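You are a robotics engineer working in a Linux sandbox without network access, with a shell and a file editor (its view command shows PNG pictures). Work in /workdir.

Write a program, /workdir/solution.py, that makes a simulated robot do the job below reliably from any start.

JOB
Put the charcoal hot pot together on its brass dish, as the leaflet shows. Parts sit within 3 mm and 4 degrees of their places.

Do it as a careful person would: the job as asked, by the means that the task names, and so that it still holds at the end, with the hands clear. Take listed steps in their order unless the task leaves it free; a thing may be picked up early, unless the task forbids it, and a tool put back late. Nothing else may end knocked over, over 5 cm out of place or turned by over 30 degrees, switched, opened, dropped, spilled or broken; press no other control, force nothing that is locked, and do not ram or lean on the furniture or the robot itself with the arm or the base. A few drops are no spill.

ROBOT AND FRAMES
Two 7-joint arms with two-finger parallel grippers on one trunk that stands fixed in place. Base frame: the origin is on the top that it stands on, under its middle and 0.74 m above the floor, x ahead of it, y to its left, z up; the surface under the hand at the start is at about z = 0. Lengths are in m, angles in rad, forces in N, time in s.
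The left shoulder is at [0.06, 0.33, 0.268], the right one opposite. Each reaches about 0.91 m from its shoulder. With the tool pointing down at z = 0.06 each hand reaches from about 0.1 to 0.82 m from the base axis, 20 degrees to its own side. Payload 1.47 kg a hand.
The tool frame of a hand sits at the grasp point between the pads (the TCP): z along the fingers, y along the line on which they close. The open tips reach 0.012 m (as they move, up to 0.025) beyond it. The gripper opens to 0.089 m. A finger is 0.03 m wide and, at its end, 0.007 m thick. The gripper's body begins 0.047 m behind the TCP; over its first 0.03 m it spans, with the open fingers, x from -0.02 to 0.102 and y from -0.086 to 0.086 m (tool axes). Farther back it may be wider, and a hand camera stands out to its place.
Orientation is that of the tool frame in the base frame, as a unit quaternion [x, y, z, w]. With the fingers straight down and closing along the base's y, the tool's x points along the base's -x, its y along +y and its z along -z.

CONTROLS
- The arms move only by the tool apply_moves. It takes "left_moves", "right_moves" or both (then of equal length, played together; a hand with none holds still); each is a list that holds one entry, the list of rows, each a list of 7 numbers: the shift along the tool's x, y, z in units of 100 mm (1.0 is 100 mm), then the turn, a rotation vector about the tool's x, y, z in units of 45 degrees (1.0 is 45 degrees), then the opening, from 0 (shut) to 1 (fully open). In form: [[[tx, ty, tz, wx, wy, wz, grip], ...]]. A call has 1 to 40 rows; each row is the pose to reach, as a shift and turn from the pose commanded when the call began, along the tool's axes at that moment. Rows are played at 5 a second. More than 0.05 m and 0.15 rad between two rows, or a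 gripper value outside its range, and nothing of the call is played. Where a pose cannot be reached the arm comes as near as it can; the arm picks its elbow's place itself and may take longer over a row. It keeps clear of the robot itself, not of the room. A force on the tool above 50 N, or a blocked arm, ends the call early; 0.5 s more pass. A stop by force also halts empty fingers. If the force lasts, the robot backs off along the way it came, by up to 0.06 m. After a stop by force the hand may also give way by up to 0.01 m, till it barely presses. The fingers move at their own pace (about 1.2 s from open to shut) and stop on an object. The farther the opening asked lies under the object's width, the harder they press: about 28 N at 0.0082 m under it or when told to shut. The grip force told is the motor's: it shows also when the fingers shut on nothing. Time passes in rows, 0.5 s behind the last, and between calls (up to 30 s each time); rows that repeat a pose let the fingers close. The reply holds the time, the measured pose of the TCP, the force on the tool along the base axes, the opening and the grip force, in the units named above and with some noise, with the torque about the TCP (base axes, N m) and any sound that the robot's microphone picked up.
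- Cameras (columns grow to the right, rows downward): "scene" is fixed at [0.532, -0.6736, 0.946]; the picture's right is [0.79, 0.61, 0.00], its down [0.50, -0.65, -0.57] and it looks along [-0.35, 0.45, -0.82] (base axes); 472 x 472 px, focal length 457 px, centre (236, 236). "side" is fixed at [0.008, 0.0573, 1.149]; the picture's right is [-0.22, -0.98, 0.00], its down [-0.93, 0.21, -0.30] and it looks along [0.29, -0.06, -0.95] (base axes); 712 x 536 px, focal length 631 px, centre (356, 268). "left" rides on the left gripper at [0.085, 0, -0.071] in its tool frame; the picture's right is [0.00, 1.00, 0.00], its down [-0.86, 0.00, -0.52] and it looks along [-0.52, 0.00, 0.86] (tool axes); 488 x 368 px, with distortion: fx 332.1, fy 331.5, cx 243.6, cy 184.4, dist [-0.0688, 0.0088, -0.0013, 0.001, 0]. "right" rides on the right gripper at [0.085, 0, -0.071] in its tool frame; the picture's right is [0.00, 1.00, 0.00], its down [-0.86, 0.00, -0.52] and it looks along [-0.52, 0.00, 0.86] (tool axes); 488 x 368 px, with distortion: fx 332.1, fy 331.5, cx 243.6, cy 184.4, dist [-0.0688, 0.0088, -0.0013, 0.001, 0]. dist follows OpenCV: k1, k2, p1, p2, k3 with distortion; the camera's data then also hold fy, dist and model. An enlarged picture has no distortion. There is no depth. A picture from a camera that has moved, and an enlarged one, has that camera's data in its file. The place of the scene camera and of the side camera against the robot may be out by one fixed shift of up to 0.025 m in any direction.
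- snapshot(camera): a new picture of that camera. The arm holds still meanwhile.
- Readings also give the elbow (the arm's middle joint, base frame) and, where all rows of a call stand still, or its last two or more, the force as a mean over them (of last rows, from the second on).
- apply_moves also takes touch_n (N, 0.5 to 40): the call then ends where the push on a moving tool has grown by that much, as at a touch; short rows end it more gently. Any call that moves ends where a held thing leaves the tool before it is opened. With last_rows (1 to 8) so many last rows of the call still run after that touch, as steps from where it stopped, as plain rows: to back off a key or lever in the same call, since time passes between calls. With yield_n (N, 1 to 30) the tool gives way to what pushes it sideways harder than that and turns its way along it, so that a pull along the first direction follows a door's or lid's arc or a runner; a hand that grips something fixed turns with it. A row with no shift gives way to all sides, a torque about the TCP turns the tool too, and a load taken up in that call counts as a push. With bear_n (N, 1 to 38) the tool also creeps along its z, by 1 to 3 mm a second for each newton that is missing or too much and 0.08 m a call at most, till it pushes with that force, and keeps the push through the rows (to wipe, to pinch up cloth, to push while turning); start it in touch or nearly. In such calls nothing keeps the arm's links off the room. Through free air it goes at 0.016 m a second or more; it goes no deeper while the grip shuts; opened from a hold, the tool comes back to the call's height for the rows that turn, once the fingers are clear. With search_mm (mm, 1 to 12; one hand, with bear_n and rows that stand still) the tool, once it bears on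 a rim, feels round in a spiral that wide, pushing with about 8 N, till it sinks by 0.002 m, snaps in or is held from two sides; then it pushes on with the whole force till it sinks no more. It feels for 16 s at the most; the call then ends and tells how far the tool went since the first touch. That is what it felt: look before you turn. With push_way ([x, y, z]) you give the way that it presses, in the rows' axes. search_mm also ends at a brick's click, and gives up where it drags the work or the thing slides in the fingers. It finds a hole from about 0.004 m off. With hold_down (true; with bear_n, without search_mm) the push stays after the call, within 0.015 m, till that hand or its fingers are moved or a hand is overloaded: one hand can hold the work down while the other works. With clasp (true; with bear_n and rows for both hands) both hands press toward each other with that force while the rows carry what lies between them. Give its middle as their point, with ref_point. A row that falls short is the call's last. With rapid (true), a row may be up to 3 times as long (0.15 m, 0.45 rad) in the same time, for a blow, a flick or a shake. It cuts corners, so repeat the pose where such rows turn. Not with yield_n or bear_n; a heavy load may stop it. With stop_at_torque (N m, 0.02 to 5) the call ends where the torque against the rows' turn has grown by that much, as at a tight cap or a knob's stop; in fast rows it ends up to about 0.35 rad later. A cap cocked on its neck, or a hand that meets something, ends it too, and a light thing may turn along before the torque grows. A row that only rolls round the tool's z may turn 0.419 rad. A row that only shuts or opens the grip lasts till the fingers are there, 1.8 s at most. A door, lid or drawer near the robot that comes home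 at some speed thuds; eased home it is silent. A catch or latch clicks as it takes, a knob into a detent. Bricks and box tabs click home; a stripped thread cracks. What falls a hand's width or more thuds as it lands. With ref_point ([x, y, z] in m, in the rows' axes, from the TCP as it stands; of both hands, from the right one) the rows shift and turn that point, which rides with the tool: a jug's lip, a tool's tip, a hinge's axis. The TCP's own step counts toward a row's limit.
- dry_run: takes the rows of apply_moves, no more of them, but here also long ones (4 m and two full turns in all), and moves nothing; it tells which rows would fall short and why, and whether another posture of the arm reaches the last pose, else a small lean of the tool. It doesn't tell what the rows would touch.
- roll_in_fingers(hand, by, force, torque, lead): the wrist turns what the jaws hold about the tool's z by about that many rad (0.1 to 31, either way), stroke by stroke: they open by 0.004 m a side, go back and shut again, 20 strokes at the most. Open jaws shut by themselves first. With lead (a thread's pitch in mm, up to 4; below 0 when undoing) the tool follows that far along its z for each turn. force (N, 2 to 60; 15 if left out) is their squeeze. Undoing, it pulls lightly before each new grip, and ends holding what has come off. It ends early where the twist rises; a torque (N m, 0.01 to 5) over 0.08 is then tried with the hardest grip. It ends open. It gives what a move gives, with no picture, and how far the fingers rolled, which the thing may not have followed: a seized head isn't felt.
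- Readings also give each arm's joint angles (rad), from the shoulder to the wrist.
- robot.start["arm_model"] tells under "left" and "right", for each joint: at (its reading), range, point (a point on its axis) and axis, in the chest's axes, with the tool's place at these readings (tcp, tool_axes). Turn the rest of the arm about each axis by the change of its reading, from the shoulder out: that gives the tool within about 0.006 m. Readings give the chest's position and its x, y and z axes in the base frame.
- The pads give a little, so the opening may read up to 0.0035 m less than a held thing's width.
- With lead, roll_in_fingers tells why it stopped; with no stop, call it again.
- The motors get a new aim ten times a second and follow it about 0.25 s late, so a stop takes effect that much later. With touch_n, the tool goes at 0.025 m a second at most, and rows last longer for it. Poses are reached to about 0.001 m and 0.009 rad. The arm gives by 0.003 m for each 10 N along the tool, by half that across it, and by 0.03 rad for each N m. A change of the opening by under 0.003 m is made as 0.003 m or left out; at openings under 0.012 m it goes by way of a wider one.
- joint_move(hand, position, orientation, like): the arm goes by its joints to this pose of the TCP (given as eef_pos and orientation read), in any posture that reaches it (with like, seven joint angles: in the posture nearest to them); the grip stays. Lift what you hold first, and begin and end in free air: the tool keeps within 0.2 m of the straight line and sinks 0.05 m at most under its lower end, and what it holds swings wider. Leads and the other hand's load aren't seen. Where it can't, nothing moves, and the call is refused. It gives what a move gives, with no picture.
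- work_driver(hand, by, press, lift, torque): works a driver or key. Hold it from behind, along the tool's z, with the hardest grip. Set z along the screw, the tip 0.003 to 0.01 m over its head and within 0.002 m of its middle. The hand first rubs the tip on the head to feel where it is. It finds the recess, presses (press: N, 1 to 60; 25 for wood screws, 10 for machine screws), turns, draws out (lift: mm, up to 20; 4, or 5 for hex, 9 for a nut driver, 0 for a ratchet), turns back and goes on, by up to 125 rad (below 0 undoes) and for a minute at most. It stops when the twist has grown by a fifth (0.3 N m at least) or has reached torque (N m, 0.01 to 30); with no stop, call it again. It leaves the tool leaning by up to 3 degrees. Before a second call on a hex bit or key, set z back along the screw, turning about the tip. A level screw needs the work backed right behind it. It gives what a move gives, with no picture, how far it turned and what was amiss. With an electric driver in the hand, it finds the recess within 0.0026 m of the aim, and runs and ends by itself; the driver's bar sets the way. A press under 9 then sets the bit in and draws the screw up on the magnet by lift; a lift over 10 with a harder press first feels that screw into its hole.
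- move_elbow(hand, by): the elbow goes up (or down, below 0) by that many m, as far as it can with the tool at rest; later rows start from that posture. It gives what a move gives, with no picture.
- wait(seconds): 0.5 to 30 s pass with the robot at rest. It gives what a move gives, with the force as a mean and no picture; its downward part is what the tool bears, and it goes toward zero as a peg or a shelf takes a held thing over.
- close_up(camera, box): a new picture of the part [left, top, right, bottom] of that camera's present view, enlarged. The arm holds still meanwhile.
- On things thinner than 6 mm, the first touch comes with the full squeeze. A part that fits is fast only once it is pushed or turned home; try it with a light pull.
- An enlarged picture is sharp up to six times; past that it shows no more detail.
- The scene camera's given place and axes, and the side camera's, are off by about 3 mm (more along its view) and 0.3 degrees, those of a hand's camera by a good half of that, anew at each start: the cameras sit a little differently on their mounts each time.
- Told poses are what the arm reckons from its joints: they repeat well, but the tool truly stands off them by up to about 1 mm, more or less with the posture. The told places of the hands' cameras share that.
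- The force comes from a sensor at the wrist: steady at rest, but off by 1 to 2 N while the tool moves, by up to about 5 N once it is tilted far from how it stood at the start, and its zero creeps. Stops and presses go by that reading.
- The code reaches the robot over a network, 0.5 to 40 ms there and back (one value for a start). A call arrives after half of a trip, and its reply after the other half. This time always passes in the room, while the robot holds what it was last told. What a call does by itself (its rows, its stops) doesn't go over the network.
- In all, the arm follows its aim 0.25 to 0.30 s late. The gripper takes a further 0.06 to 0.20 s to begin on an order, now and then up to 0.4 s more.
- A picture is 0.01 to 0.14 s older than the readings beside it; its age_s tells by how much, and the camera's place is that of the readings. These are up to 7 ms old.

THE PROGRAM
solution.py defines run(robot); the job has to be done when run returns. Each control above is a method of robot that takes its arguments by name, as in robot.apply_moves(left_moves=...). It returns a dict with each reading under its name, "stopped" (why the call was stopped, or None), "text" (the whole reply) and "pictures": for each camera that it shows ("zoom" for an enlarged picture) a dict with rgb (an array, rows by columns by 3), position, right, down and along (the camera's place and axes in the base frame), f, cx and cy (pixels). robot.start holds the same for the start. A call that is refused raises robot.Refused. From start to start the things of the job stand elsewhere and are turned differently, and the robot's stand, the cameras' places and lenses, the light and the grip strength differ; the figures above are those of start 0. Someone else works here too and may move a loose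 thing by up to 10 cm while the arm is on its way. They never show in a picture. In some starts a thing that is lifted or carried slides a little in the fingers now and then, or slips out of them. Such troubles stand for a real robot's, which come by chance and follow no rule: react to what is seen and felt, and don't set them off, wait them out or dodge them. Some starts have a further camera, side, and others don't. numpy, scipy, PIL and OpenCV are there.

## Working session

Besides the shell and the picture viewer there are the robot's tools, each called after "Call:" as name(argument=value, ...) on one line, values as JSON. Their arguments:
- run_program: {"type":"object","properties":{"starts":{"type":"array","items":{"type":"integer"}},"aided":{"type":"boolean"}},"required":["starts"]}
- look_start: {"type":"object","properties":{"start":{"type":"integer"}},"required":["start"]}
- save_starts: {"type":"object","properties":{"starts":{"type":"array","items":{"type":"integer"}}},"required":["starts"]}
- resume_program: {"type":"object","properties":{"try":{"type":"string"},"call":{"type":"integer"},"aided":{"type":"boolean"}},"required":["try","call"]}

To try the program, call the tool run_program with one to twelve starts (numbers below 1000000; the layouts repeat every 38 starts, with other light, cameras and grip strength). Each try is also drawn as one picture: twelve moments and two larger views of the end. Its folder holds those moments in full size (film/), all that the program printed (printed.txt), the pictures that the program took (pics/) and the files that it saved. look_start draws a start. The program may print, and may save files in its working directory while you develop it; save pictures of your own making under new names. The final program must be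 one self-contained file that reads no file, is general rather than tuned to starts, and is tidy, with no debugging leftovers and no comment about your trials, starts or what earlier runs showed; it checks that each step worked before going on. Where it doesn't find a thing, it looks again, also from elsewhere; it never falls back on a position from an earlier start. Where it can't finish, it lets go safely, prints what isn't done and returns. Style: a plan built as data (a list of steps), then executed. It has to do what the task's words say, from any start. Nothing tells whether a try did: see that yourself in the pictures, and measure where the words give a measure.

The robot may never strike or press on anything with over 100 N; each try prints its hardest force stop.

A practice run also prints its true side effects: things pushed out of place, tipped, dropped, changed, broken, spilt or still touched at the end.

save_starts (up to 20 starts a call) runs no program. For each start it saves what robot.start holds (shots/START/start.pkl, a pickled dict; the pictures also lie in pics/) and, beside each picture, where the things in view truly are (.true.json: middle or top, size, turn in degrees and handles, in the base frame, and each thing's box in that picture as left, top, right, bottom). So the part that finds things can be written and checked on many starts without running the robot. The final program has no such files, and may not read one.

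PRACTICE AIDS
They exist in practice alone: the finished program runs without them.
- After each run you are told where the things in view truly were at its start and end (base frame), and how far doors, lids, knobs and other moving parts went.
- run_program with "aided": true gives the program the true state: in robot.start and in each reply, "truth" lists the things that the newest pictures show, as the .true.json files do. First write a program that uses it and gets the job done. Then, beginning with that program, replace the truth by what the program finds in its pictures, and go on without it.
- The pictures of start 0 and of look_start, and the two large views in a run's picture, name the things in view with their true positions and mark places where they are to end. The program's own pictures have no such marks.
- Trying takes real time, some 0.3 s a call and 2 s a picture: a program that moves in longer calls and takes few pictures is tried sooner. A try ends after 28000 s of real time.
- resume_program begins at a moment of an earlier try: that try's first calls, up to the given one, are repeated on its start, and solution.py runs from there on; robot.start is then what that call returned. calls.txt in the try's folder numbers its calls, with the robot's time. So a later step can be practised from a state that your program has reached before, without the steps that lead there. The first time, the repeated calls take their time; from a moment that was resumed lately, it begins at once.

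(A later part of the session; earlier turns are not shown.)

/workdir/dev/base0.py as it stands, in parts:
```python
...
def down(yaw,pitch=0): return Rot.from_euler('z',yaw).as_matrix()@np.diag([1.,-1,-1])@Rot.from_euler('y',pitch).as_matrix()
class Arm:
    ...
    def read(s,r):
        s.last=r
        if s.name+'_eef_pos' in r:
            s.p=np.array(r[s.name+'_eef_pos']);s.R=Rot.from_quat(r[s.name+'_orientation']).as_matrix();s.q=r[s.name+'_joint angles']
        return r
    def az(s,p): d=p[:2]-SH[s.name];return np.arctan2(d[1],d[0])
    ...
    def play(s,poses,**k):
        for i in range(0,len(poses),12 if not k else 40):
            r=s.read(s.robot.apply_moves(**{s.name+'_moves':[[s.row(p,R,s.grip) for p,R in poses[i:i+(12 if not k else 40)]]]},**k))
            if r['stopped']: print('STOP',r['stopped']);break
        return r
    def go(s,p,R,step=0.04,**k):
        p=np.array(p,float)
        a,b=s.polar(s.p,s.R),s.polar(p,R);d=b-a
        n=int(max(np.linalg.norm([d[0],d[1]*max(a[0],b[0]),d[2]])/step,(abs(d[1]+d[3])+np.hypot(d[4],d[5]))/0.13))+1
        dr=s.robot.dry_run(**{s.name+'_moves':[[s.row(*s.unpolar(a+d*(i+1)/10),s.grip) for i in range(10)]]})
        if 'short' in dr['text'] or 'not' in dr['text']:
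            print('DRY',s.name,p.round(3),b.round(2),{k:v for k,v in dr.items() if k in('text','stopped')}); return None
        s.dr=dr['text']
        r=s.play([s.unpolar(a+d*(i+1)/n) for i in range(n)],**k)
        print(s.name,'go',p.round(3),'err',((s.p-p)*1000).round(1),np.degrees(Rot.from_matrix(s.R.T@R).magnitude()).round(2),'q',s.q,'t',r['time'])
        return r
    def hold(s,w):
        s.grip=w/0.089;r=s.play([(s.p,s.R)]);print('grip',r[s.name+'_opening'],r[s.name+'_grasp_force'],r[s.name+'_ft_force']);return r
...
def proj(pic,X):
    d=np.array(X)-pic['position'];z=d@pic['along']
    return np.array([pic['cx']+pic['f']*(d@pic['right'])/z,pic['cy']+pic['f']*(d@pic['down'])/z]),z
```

View /workdir/pics/z0.png

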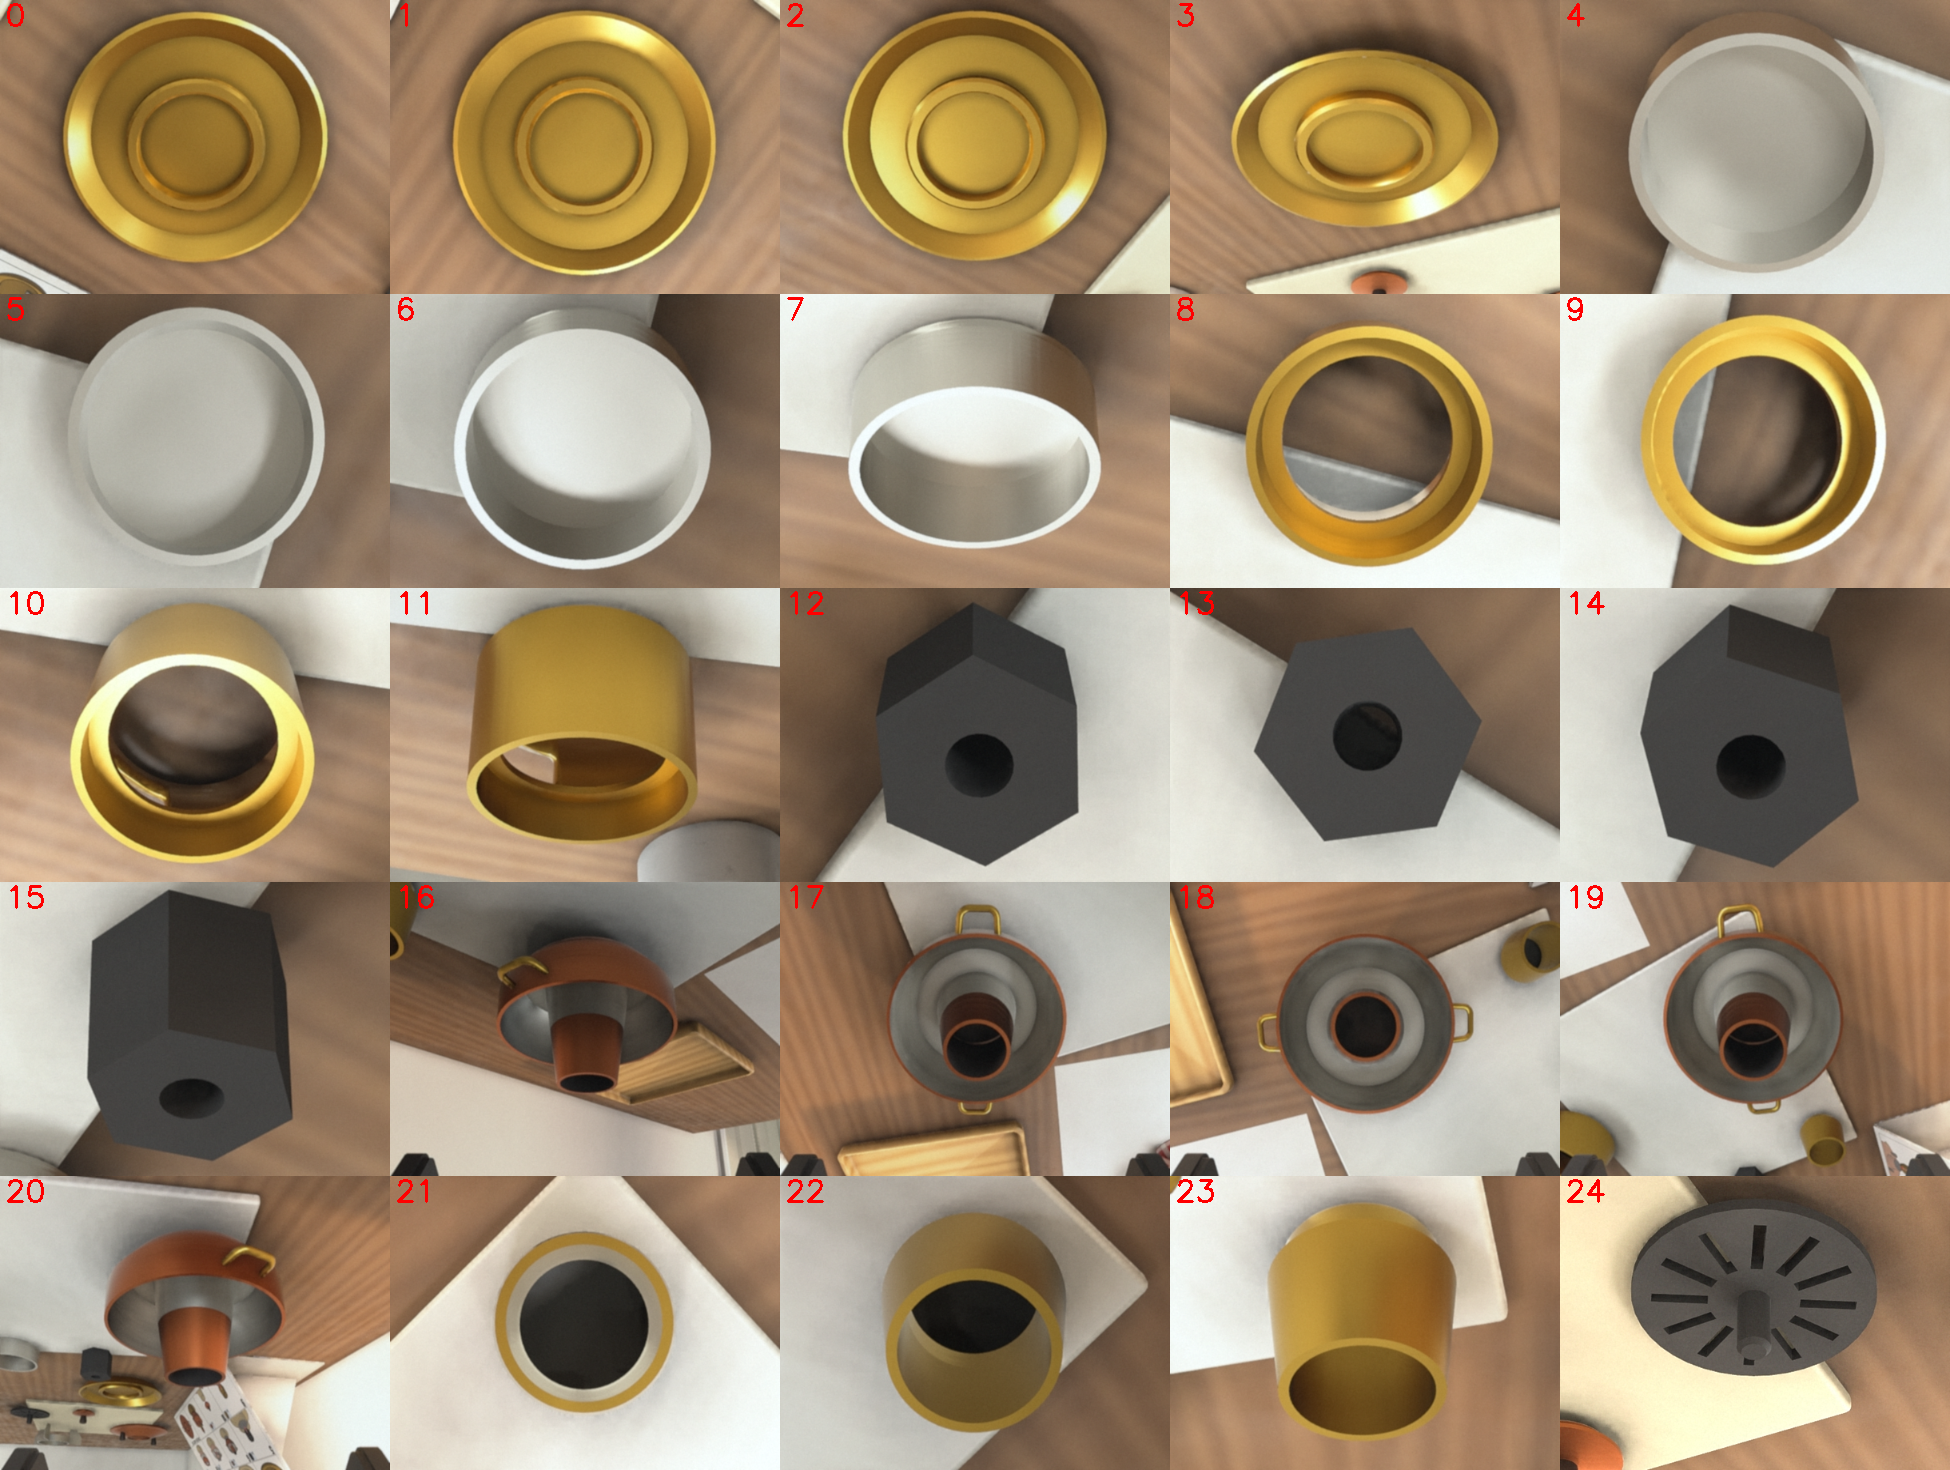

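View /workdir/pics/z1.png

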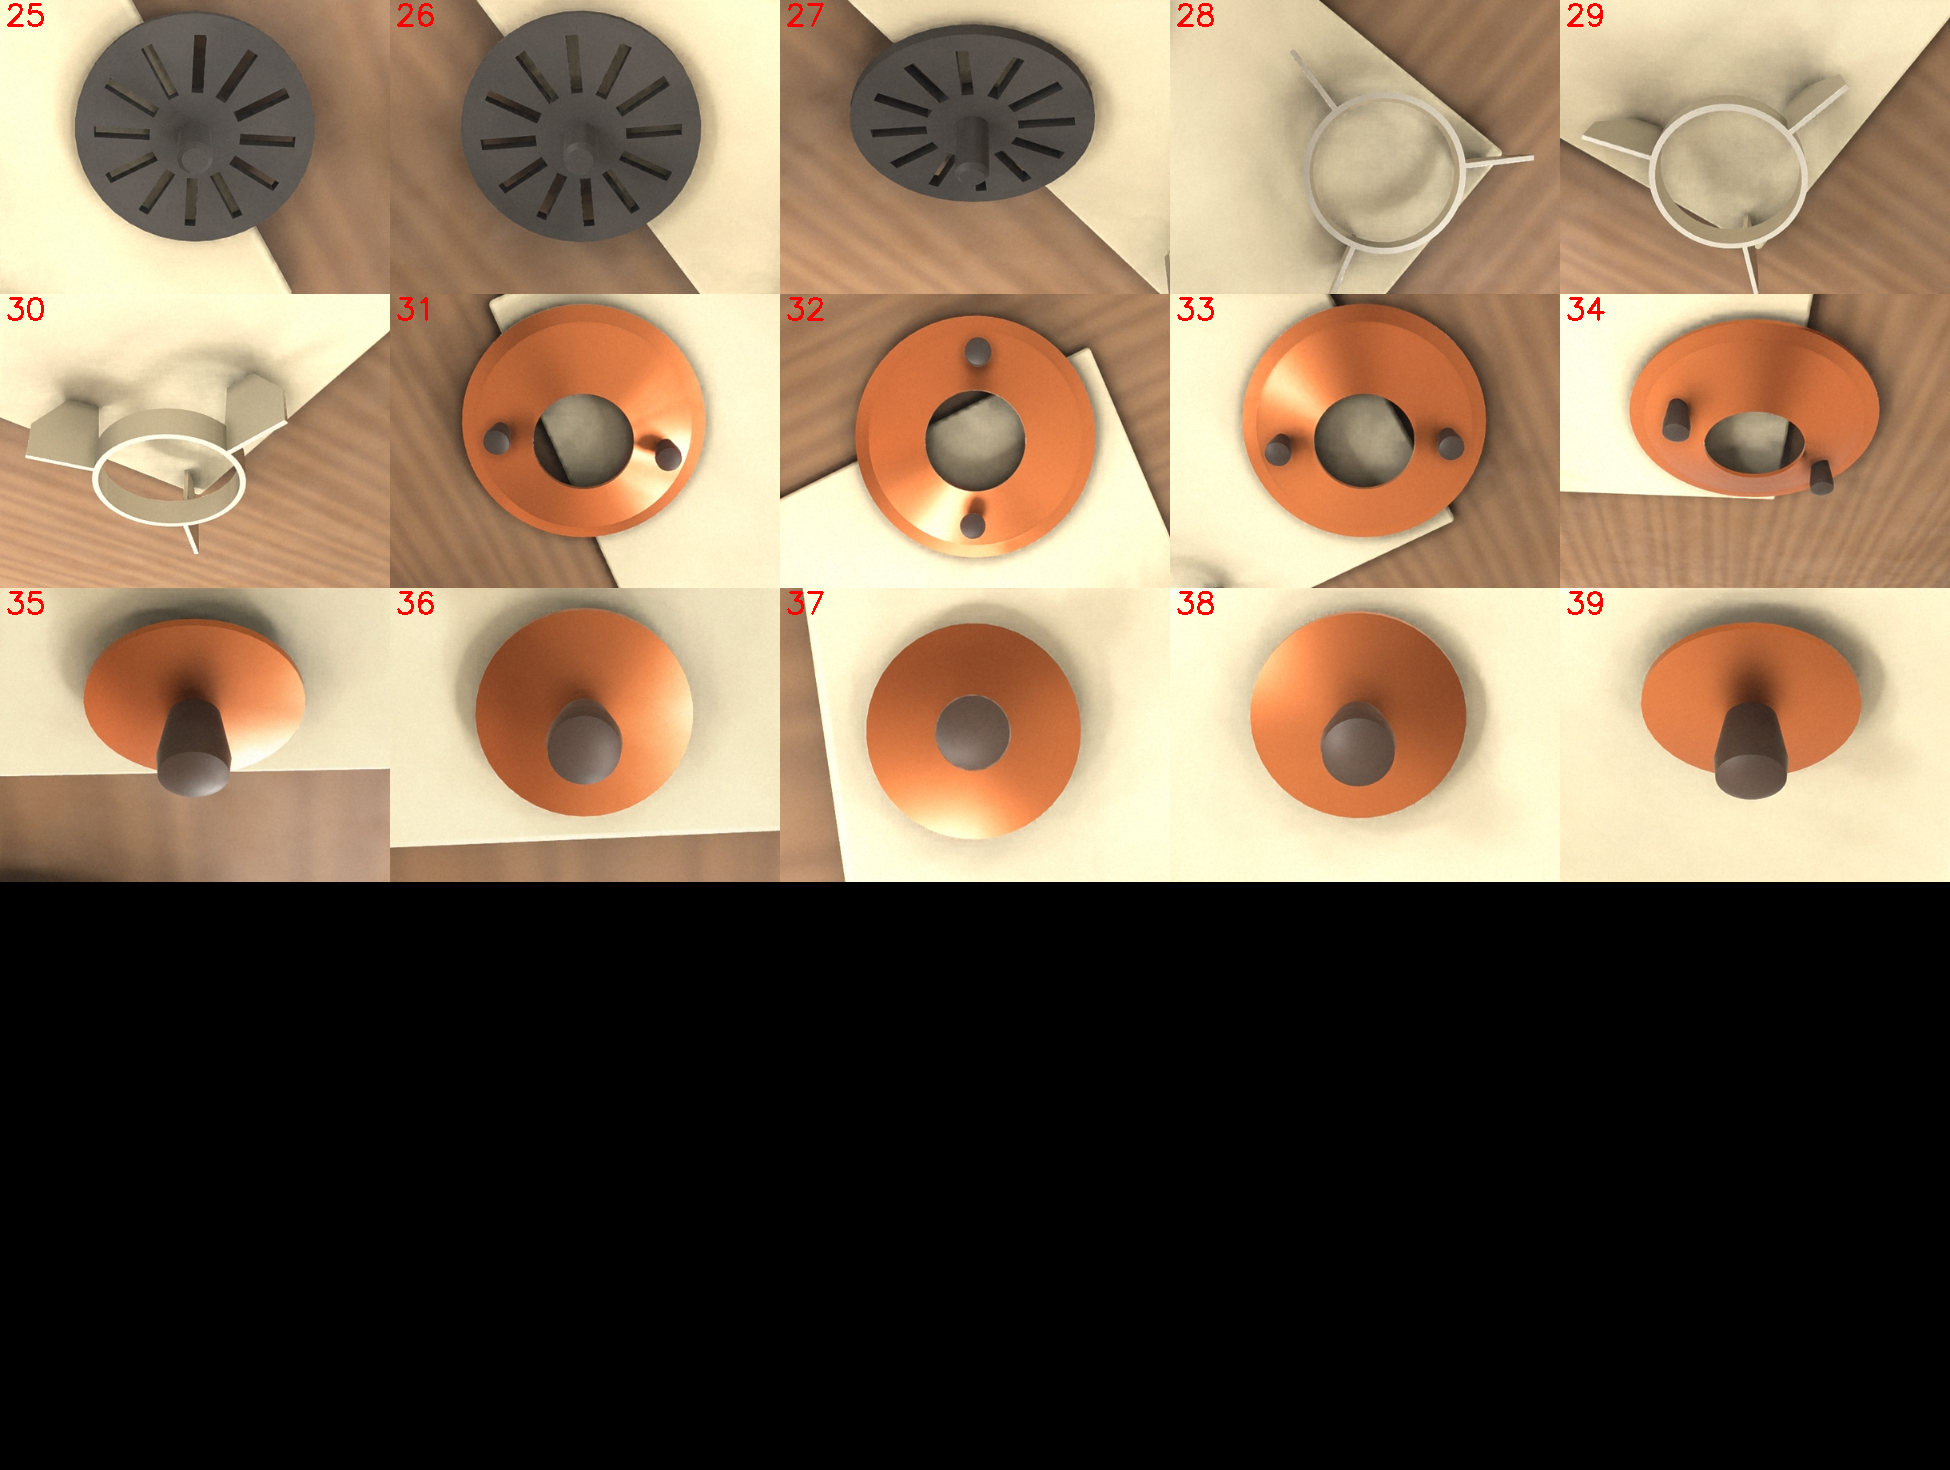

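```bash
cd /workdir; python3 - <<'EOF'
s=open('dev/base0.py').read()
a=s.index("        dr=s.robot.dry_run");b=s.index("        r=s.play([s.unpolar")
s=s[:a]+s[b:]
s=s.replace("        print(s.name,'go'","        if np.linalg.norm(s.p-p)>0.003: print(s.name,'go'")
open('dev/base0.py','w').write(s)
EOF
cat dev/base0.py > solution.py; cat >> solution.py <<'EOF'
def tip(w): return 0.012+np.sqrt(0.055**2-(0.035465-(0.0889-w)/2)**2)-0.042039
def run(robot):
    T={t['name']:t for t in robot.start['truth']}
    L,Rr=Arm(robot,'left'),Arm(robot,'right')
    data=[]
    def shot(O,A,c,sz,n,tag):
        r=robot.snapshot(camera=O.name);pic=r['pictures'][O.name]
        uv,z=proj(pic,c);h=max(31,sz*0.5/z*332);w=h*488/368
        box=[max(0,uv[0]-w),max(0,uv[1]-h),min(488,uv[0]+w),min(368,uv[1]+h)]
        r2=robot.close_up(camera=O.name,box=[int(b) for b in box])
        data.append(dict(name=n,tag=tag,hand=O.name,pic=dict(pic),zoom=dict(r2['pictures']['zoom']),p=A.p,R=A.R,w=A.last[A.name+'_opening'],truth={t['name']:t for t in r2['truth']}.get(n)))
        pickle.dump(data,open('data.pkl','wb'))
    # name: top z of the grasped feature, depth of tips under it, width, radial offset
    G={'ash pan':(0.018,0.071,0),'brass fire stand':(0.013,0.005,0.0485),'charcoal briquette':(0.022,0.041,0),'copper hot pot':(0.025,0.06,0),'chimney pipe':(0.025,0.054,0),
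       'iron grate':(0.02,0.012,0),'broth divider':(0.015,0.078,0),'copper ring lid':(0.016,0.018,0.058),'damper cap':(0.016,0.018,0)}
    for A,O,names in ((L,Rr,['ash pan','brass fire stand','charcoal briquette','copper hot pot','chimney pipe']),(Rr,L,['iron grate','broth divider','copper ring lid','damper cap'])):
        sg=1 if A is L else -1
        H=np.array([0.38,0.22*sg,0.25])
        A.go(H,down(0))
        O.go([0.38,-0.25*sg,0.27],down(-sg*np.pi/2))
        O.go([0.38,-0.08*sg,0.17],down(-sg*np.pi/2,-1.0))
        if A is L:
            for yaw,w in ((0,0.089),(0,0.02),(1.57,0.089),(1.57,0.06),(1.57,0.02)):
                A.go(H,down(yaw));A.hold(w);shot(O,A,H+[0,0,0.05],0.19,'gripper',w)
            A.hold(0.089)
        for n in names:
            t=T[n];c=np.array(t['centre']);dep,w,off=G[n];yaw=A.az(c);sz=max(t['size'])
            py=np.radians(t['yaw'])
            def near(a,per): return a+np.round((yaw-a)/per)*per
            if n=='charcoal briquette': yaw=near(py+np.pi/2,np.pi/3)
            if n=='copper ring lid': yaw=near(py+np.pi/2,np.pi)
            if n=='broth divider':
                yaw=near(py+np.pi/2,np.pi/3); c[:2]-=0.018*np.array([-np.sin(py),np.cos(py)])
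            R=down(yaw);p=np.r_[c[:2],t['foot_top_z'][1]-dep+tip(w)]+R[:,1]*off
            A.grip=min(1,(w+0.025)/0.089)
            A.go(np.r_[p[:2],0.25],R);A.go(p+[0,0,0.04],R);A.go(p,R,step=0.005,touch_n=8)
            print(n);A.hold(0)
            A.go(np.r_[p[:2],0.28],R,step=0.02)
            A.go(H+[0,0,0.03+(p-c)[2]],down(0));r=A.read(robot.wait(seconds=0.5));print(r[A.name+'_ft_force'],r[A.name+'_wrist_torque'],r[A.name+'_opening'],r[A.name+'_grasp_force'])
            loc=R.T@(c-p)
            shot(O,A,A.p+A.R@loc,sz*1.1+0.01,n,'side')
            shot(A,A,A.p+A.R@loc,sz*1.3,n,'own')
            A.go(H+[0,0,0.03+(p-c)[2]],down(sg*1.57))
            shot(O,A,A.p+A.R@loc,sz*1.1+0.01,n,'side')
            A.go(H+[0,-0.08*sg,0.15],down(sg*1.57))
            O.go([0.38,-0.08*sg,0.12],down(-sg*np.pi/2,-1.4))
            shot(O,A,A.p+A.R@loc,sz*1.1+0.01,n,'under')
            O.go([0.38,-0.08*sg,0.17],down(-sg*np.pi/2,-1.0))
            A.go(np.r_[p[:2],0.28],R);A.go(p+[0,0,0.015],R);A.go(p-[0,0,0.003],R,step=0.003,touch_n=4)
            A.hold(min(0.089,w+0.025));A.go(np.r_[p[:2],0.25],R)
        O.go([0.38,-0.25*sg,0.27],down(-sg*np.pi/2))
EOF
```

```text
(no output)
```

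```bash
cd /workdir; python3 - <<'EOF'
import json,glob
for s in (21,):
    th={}
    for f in glob.glob(f'shots/{s}/pics/*.true.json'):
        for t in json.load(open(f))['things']: th[t['name']]=t
    for n,t in th.items(): print(n,t['centre'],t['yaw'],t['tilt'])
import pickle,numpy as np
D=pickle.load(open('/workdir/runs/005_start4/data.pkl','rb'))
def back(z,uv,h):
    d=z['along']+z['right']*(uv[0]-z['cx'])/z['f']+z['down']*(uv[1]-z['cy'])/z['f']
    return z['position']+d*(h-z['position'][2])/d[2]
k=488/390
d=D[28];a=np.radians(d['truth']['yaw']);R=np.array([[np.cos(a),np.sin(a)],[-np.sin(a),np.cos(a)]])
for uv in ((215,172),(363,157),(122,51)): print(R@(back(d['zoom'],np.array(uv)*k,0.056)-d['truth']['centre'])[:2])
d=D[32];a=np.radians(d['truth']['yaw']);R=np.array([[np.cos(a),np.sin(a)],[-np.sin(a),np.cos(a)]])
for uv in ((198,58),(193,232)): print(R@(back(d['zoom'],np.array(uv)*k,0.052)-d['truth']['centre'])[:2])
EOF
```

```text
brass dish [0.378, -0.141, 0.01] 32.0 0
ash pan [0.149, 0.059, 0.013] 165.0 0
brass fire stand [0.19, 0.237, 0.041] -105.0 0
iron grate [0.182, -0.403, 0.022] 15.0 9
charcoal briquette [0.492, 0.045, 0.03] -80.0 0
copper hot pot [0.483, 0.229, 0.07] -111.0 0
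broth divider [0.225, -0.591, 0.033] 157.0 0
copper ring lid [0.495, -0.542, 0.032] -149.0 0
chimney pipe [0.421, 0.03, 0.036] 3.0 0
damper cap [0.463, -0.367, 0.027] -66.0 0
white board [0.351, 0.166, 0.005] -88.0 0
cream board [0.36, -0.472, 0.005] -91.0 0
hot pot leaflet [0.642, -0.15, 0.133] -92.0 0
[ 0.00191683 -0.01420402]
[ 0.06907097 -0.05504521]
[0.00054994 0.06329341]
[0.05887804 0.00099799]
[-0.05374697  0.00051068]
```

```bash
cd /workdir; python3 - <<'EOF'
s=open('solution.py').read()
s=s.replace("['iron grate','broth","['broth").replace("(0.015,0.078,0)","(0.022,0.002,0)")
s=s.replace("yaw=near(py+np.pi/2,np.pi/3); c[:2]","yaw=near(py+np.pi/2,2*np.pi/3); c[:2]")
s=s.replace("+R[:,1]*off\n","+R[:,1]*off+R[:,0]*(0.062 if 'divider' in n else 0)\n")
open('solution.py','w').write(s)
EOF
```

```text
(no output)
```

Call:
run_program(starts=[21], aided=true)

```text
start 21: the program ran to its end; ended at 328 s after 246 calls; force stops 0; side effects: none; picture: runs/006_start21/film.png
truly, at the start (base frame, m): brass dish middle [0.378, -0.141, 0.01], turned 32.0 degrees; ash pan middle [0.149, 0.059, 0.013], turned 165.0 degrees; brass fire stand middle [0.19, 0.237, 0.041], turned -105.0 degrees; iron grate middle [0.182, -0.403, 0.022], turned 15.0 degrees; charcoal briquette middle [0.492, 0.045, 0.03], turned -80.0 degrees; copper hot pot middle [0.483, 0.229, 0.07], turned -111.0 degrees; broth divider middle [0.225, -0.591, 0.033], turned 157.0 degrees; copper ring lid middle [0.495, -0.542, 0.032], turned -149.0 degrees; chimney pipe middle [0.421, 0.03, 0.036], turned 3.0 degrees; damper cap middle [0.463, -0.367, 0.027], turned -66.0 degrees; white board middle [0.351, 0.166, 0.005], turned -88.0 degrees; cream board middle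 [0.36, -0.472, 0.005], turned -91.0 degrees; hot pot leaflet middle [0.642, -0.15, 0.133], turned -92.0 degrees
truly, at the end (base frame, m): brass dish middle [0.378, -0.141, 0.01], turned 32.0 degrees; ash pan middle [0.149, 0.06, 0.013], turned 164.0 degrees; brass fire stand middle [0.19, 0.237, 0.041], turned -105.0 degrees; iron grate middle [0.182, -0.403, 0.022], turned 15.0 degrees; charcoal briquette middle [0.492, 0.045, 0.03], turned -80.0 degrees; copper hot pot middle [0.483, 0.23, 0.07], turned -112.0 degrees; broth divider middle [0.224, -0.594, 0.033], turned 157.0 degrees; copper ring lid middle [0.494, -0.541, 0.032], turned -148.0 degrees; chimney pipe middle [0.42, 0.03, 0.036], turned 4.0 degrees; damper cap middle [0.463, -0.368, 0.027], turned -65.0 degrees; white board middle [0.351, 0.166, 0.005], turned -88.0 degrees; cream board middle [0.36, -0.472, 0.005], turned -91.0 degrees; hot pot leaflet middle [0.642, -0.15, 0.133], turned -92.0 degrees; bamboo tray middle [0.528, 0.5, 0.011], turned -90.0 degrees
hanged by as much as was asked; the commanded pose now lies on the row's line, as far along as the tool got
grip 0.03 0.0 [0.2, -0.1, 0.3]
charcoal briquette
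grip 0.0404 27.9 [0.5, 0.0, 0.1]
[-0.1, -0.1, -0.6] [0.0, -0.02, 0.0] 0.0404 27.6
STOP stopped in row 6 (left hand): the force on the tool changed by as much as was asked; the commanded pose now lies on the row's line, as far along as the tool got
left go [0.492 0.045 0.049] err [-0.3  0.2  3.4] 0.46 q [2.594, -1.199, -1.723, 1.95, -1.267, 1.299, 0.454] t 135.4
grip 0.066 0.1 [-0.1, -0.2, 0.2]
copper hot pot
grip 0.0612 27.5 [0.5, -1.3, 0.1]
[0.1, 0.0, -5.0] [0.0, 0.01, 0.0] 0.0612 27.1
STOP stopped in row 6 (left hand): the force on the tool changed by as much as was asked; the commanded pose now lies on the row's line, as far along as the tool got
left go [0.483 0.229 0.123] err [0.5 0.5 4.2] 0.12 q [1.929, -0.881, -1.513, 2.243, -0.974, 1.203, 0.698] t 165.4
grip 0.0852 0.0 [0.2, 0.2, 0.1]
chimney pipe
grip 0.052 27.8 [0.0, 0.0, 0.4]
[0.1, 0.2, -0.8] [-0.05, 0.01, 0.0] 0.052 27.6
STOP stopped in row 6 (left hand): the force on the tool changed by as much as was asked; the commanded pose now lies on the row's line, as far along as the tool got
left go [0.421 0.03  0.056] err [-0.7 -0.4  3.1] 0.34 q [1.653, 0.473, -0.97, 2.215, 0.588, 0.733, -0.412] t 198.6
grip 0.0792 0.1 [-0.1, 0.1, 0.2]
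broth divider
grip 0.0029 25.3 [0.2, 0.4, -0.3]
[0.2, 0.3, -1.1] [-0.05, -0.03, 0.01] 0.0029 25.1
STOP stopped in row 5 (right hand): the force on the tool changed by as much as was asked; the commanded pose now lies on the row's line, as far along as the tool got
right go [ 0.208 -0.632  0.055] err [-0.  -0.9 12. ] 0.63 q [-0.951, -0.126, -0.173, 2.712, -0.028, 0.557, 0.866] t 251.7
grip 0.0268 0.0 [0.4, 0.5, -0.5]
copper ring lid
grip 0.0172 28.5 [-0.2, 0.1, 0.0]
[0.3, 0.5, -1.8] [-0.17, 0.04, 0.0] 0.0172 28.2
STOP stopped in row 7 (right hand): the force on the tool changed by as much as was asked; the commanded pose now lies on the row's line, as far along as the tool got
right go [ 0.445 -0.572  0.059] err [ 0.2 -0.3  3.2] 0.21 q [-0.838, 0.234, 0.276, 2.293, -0.105, 0.627, 0.543] t 289.0
grip 0.0432 0.0 [0.4, 0.4, -0.3]
damper cap
grip 0.0172 28.0 [-0.2, 0.6, -0.4]
[0.2, 0.6, -0.9] [-0.08, 0.03, 0.0] 0.0172 28.1
STOP stopped in row 6 (right hand): the force on the tool changed by as much as was asked; the commanded pose now lies on the row's line, as far along as the tool got
grip 0.0428 0.0 [0.0, 0.6, -0.1]
```

```bash
cd /workdir; head -20 runs/006_start21/printed.txt | cut -c1-150; cat > dev/mont.py <<'EOF'
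import numpy as np,cv2
def mont(ims,path,cols=4,w=488,h=368,labels=None):
    out=[]
    for i,im in enumerate(ims):
        k=min(w/im.shape[1],h/im.shape[0]);t=cv2.resize(np.ascontiguousarray(im[...,::-1]),None,fx=k,fy=k,interpolation=cv2.INTER_AREA)[:h,:w]
        c=np.zeros((h,w,3),np.uint8);c[:t.shape[0],:t.shape[1]]=t
        cv2.putText(c,str(labels[i] if labels else i),(4,16),0,0.5,(0,0,255),2);out.append(c)
    while len(out)%cols: out.append(out[0]*0)
    cv2.imwrite(path,np.vstack([np.hstack(out[i:i+cols]) for i in range(0,len(out),cols)]))
EOF
cd dev; python3 - <<'EOF'
import pickle
from mont import *
D=pickle.load(open('/workdir/runs/006_start21/data.pkl','rb'))
mont([d['zoom']['rgb'][::-1,::-1] for d in D[:5]]+[D[0]['pic']['rgb'][::-1,::-1]],'../pics/a.png',3)
I=[i for i in range(5,len(D)) if (i-5)%4!=2 or 'pot' in D[i]['name']]
mont([D[i]['zoom']['rgb'][::-1,::-1] for i in I],'../pics/b.png',5,390,294,I)
EOF
```

```text
grip 0.0888 0.0 [0.3, -0.1, 0.2]
grip 0.0196 0.0 [0.2, -0.2, 0.1]
grip 0.0888 0.1 [0.2, 0.0, 0.0]
grip 0.0601 0.1 [0.1, -0.2, -0.1]
grip 0.02 0.0 [0.1, -0.1, 0.2]
grip 0.0884 0.1 [0.2, -0.1, -0.3]
ash pan
grip 0.0709 27.6 [0.9, -0.4, 2.1]
[-0.2, -0.3, -0.5] [0.03, -0.02, 0.0] 0.0709 27.2
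STOP stopped in row 7 (left hand): the force on the tool changed by as much as was asked; the commanded pose now lies on the row's line, as far along 
left go [0.149 0.059 0.023] err [-0.1 -0.2  4.9] 0.28 q [0.749, -0.157, 0.565, 2.902, 0.22, 0.379, -0.15] t 66.0
grip 0.0888 0.1 [0.1, -0.3, 0.2]
brass fire stand
grip 0.006 27.6 [0.2, -0.4, 0.1]
[0.1, -0.1, -2.2] [-0.1, 0.02, -0.01] 0.006 27.0
STOP stopped in row 6 (left hand): the force on the tool changed by as much as was asked; the commanded pose now lies on the row's line, as far along 
grip 0.03 0.0 [0.2, -0.1, 0.3]
charcoal briquette
grip 0.0404 27.9 [0.5, 0.0, 0.1]
[-0.1, -0.1, -0.6] [0.0, -0.02, 0.0] 0.0404 27.6
```

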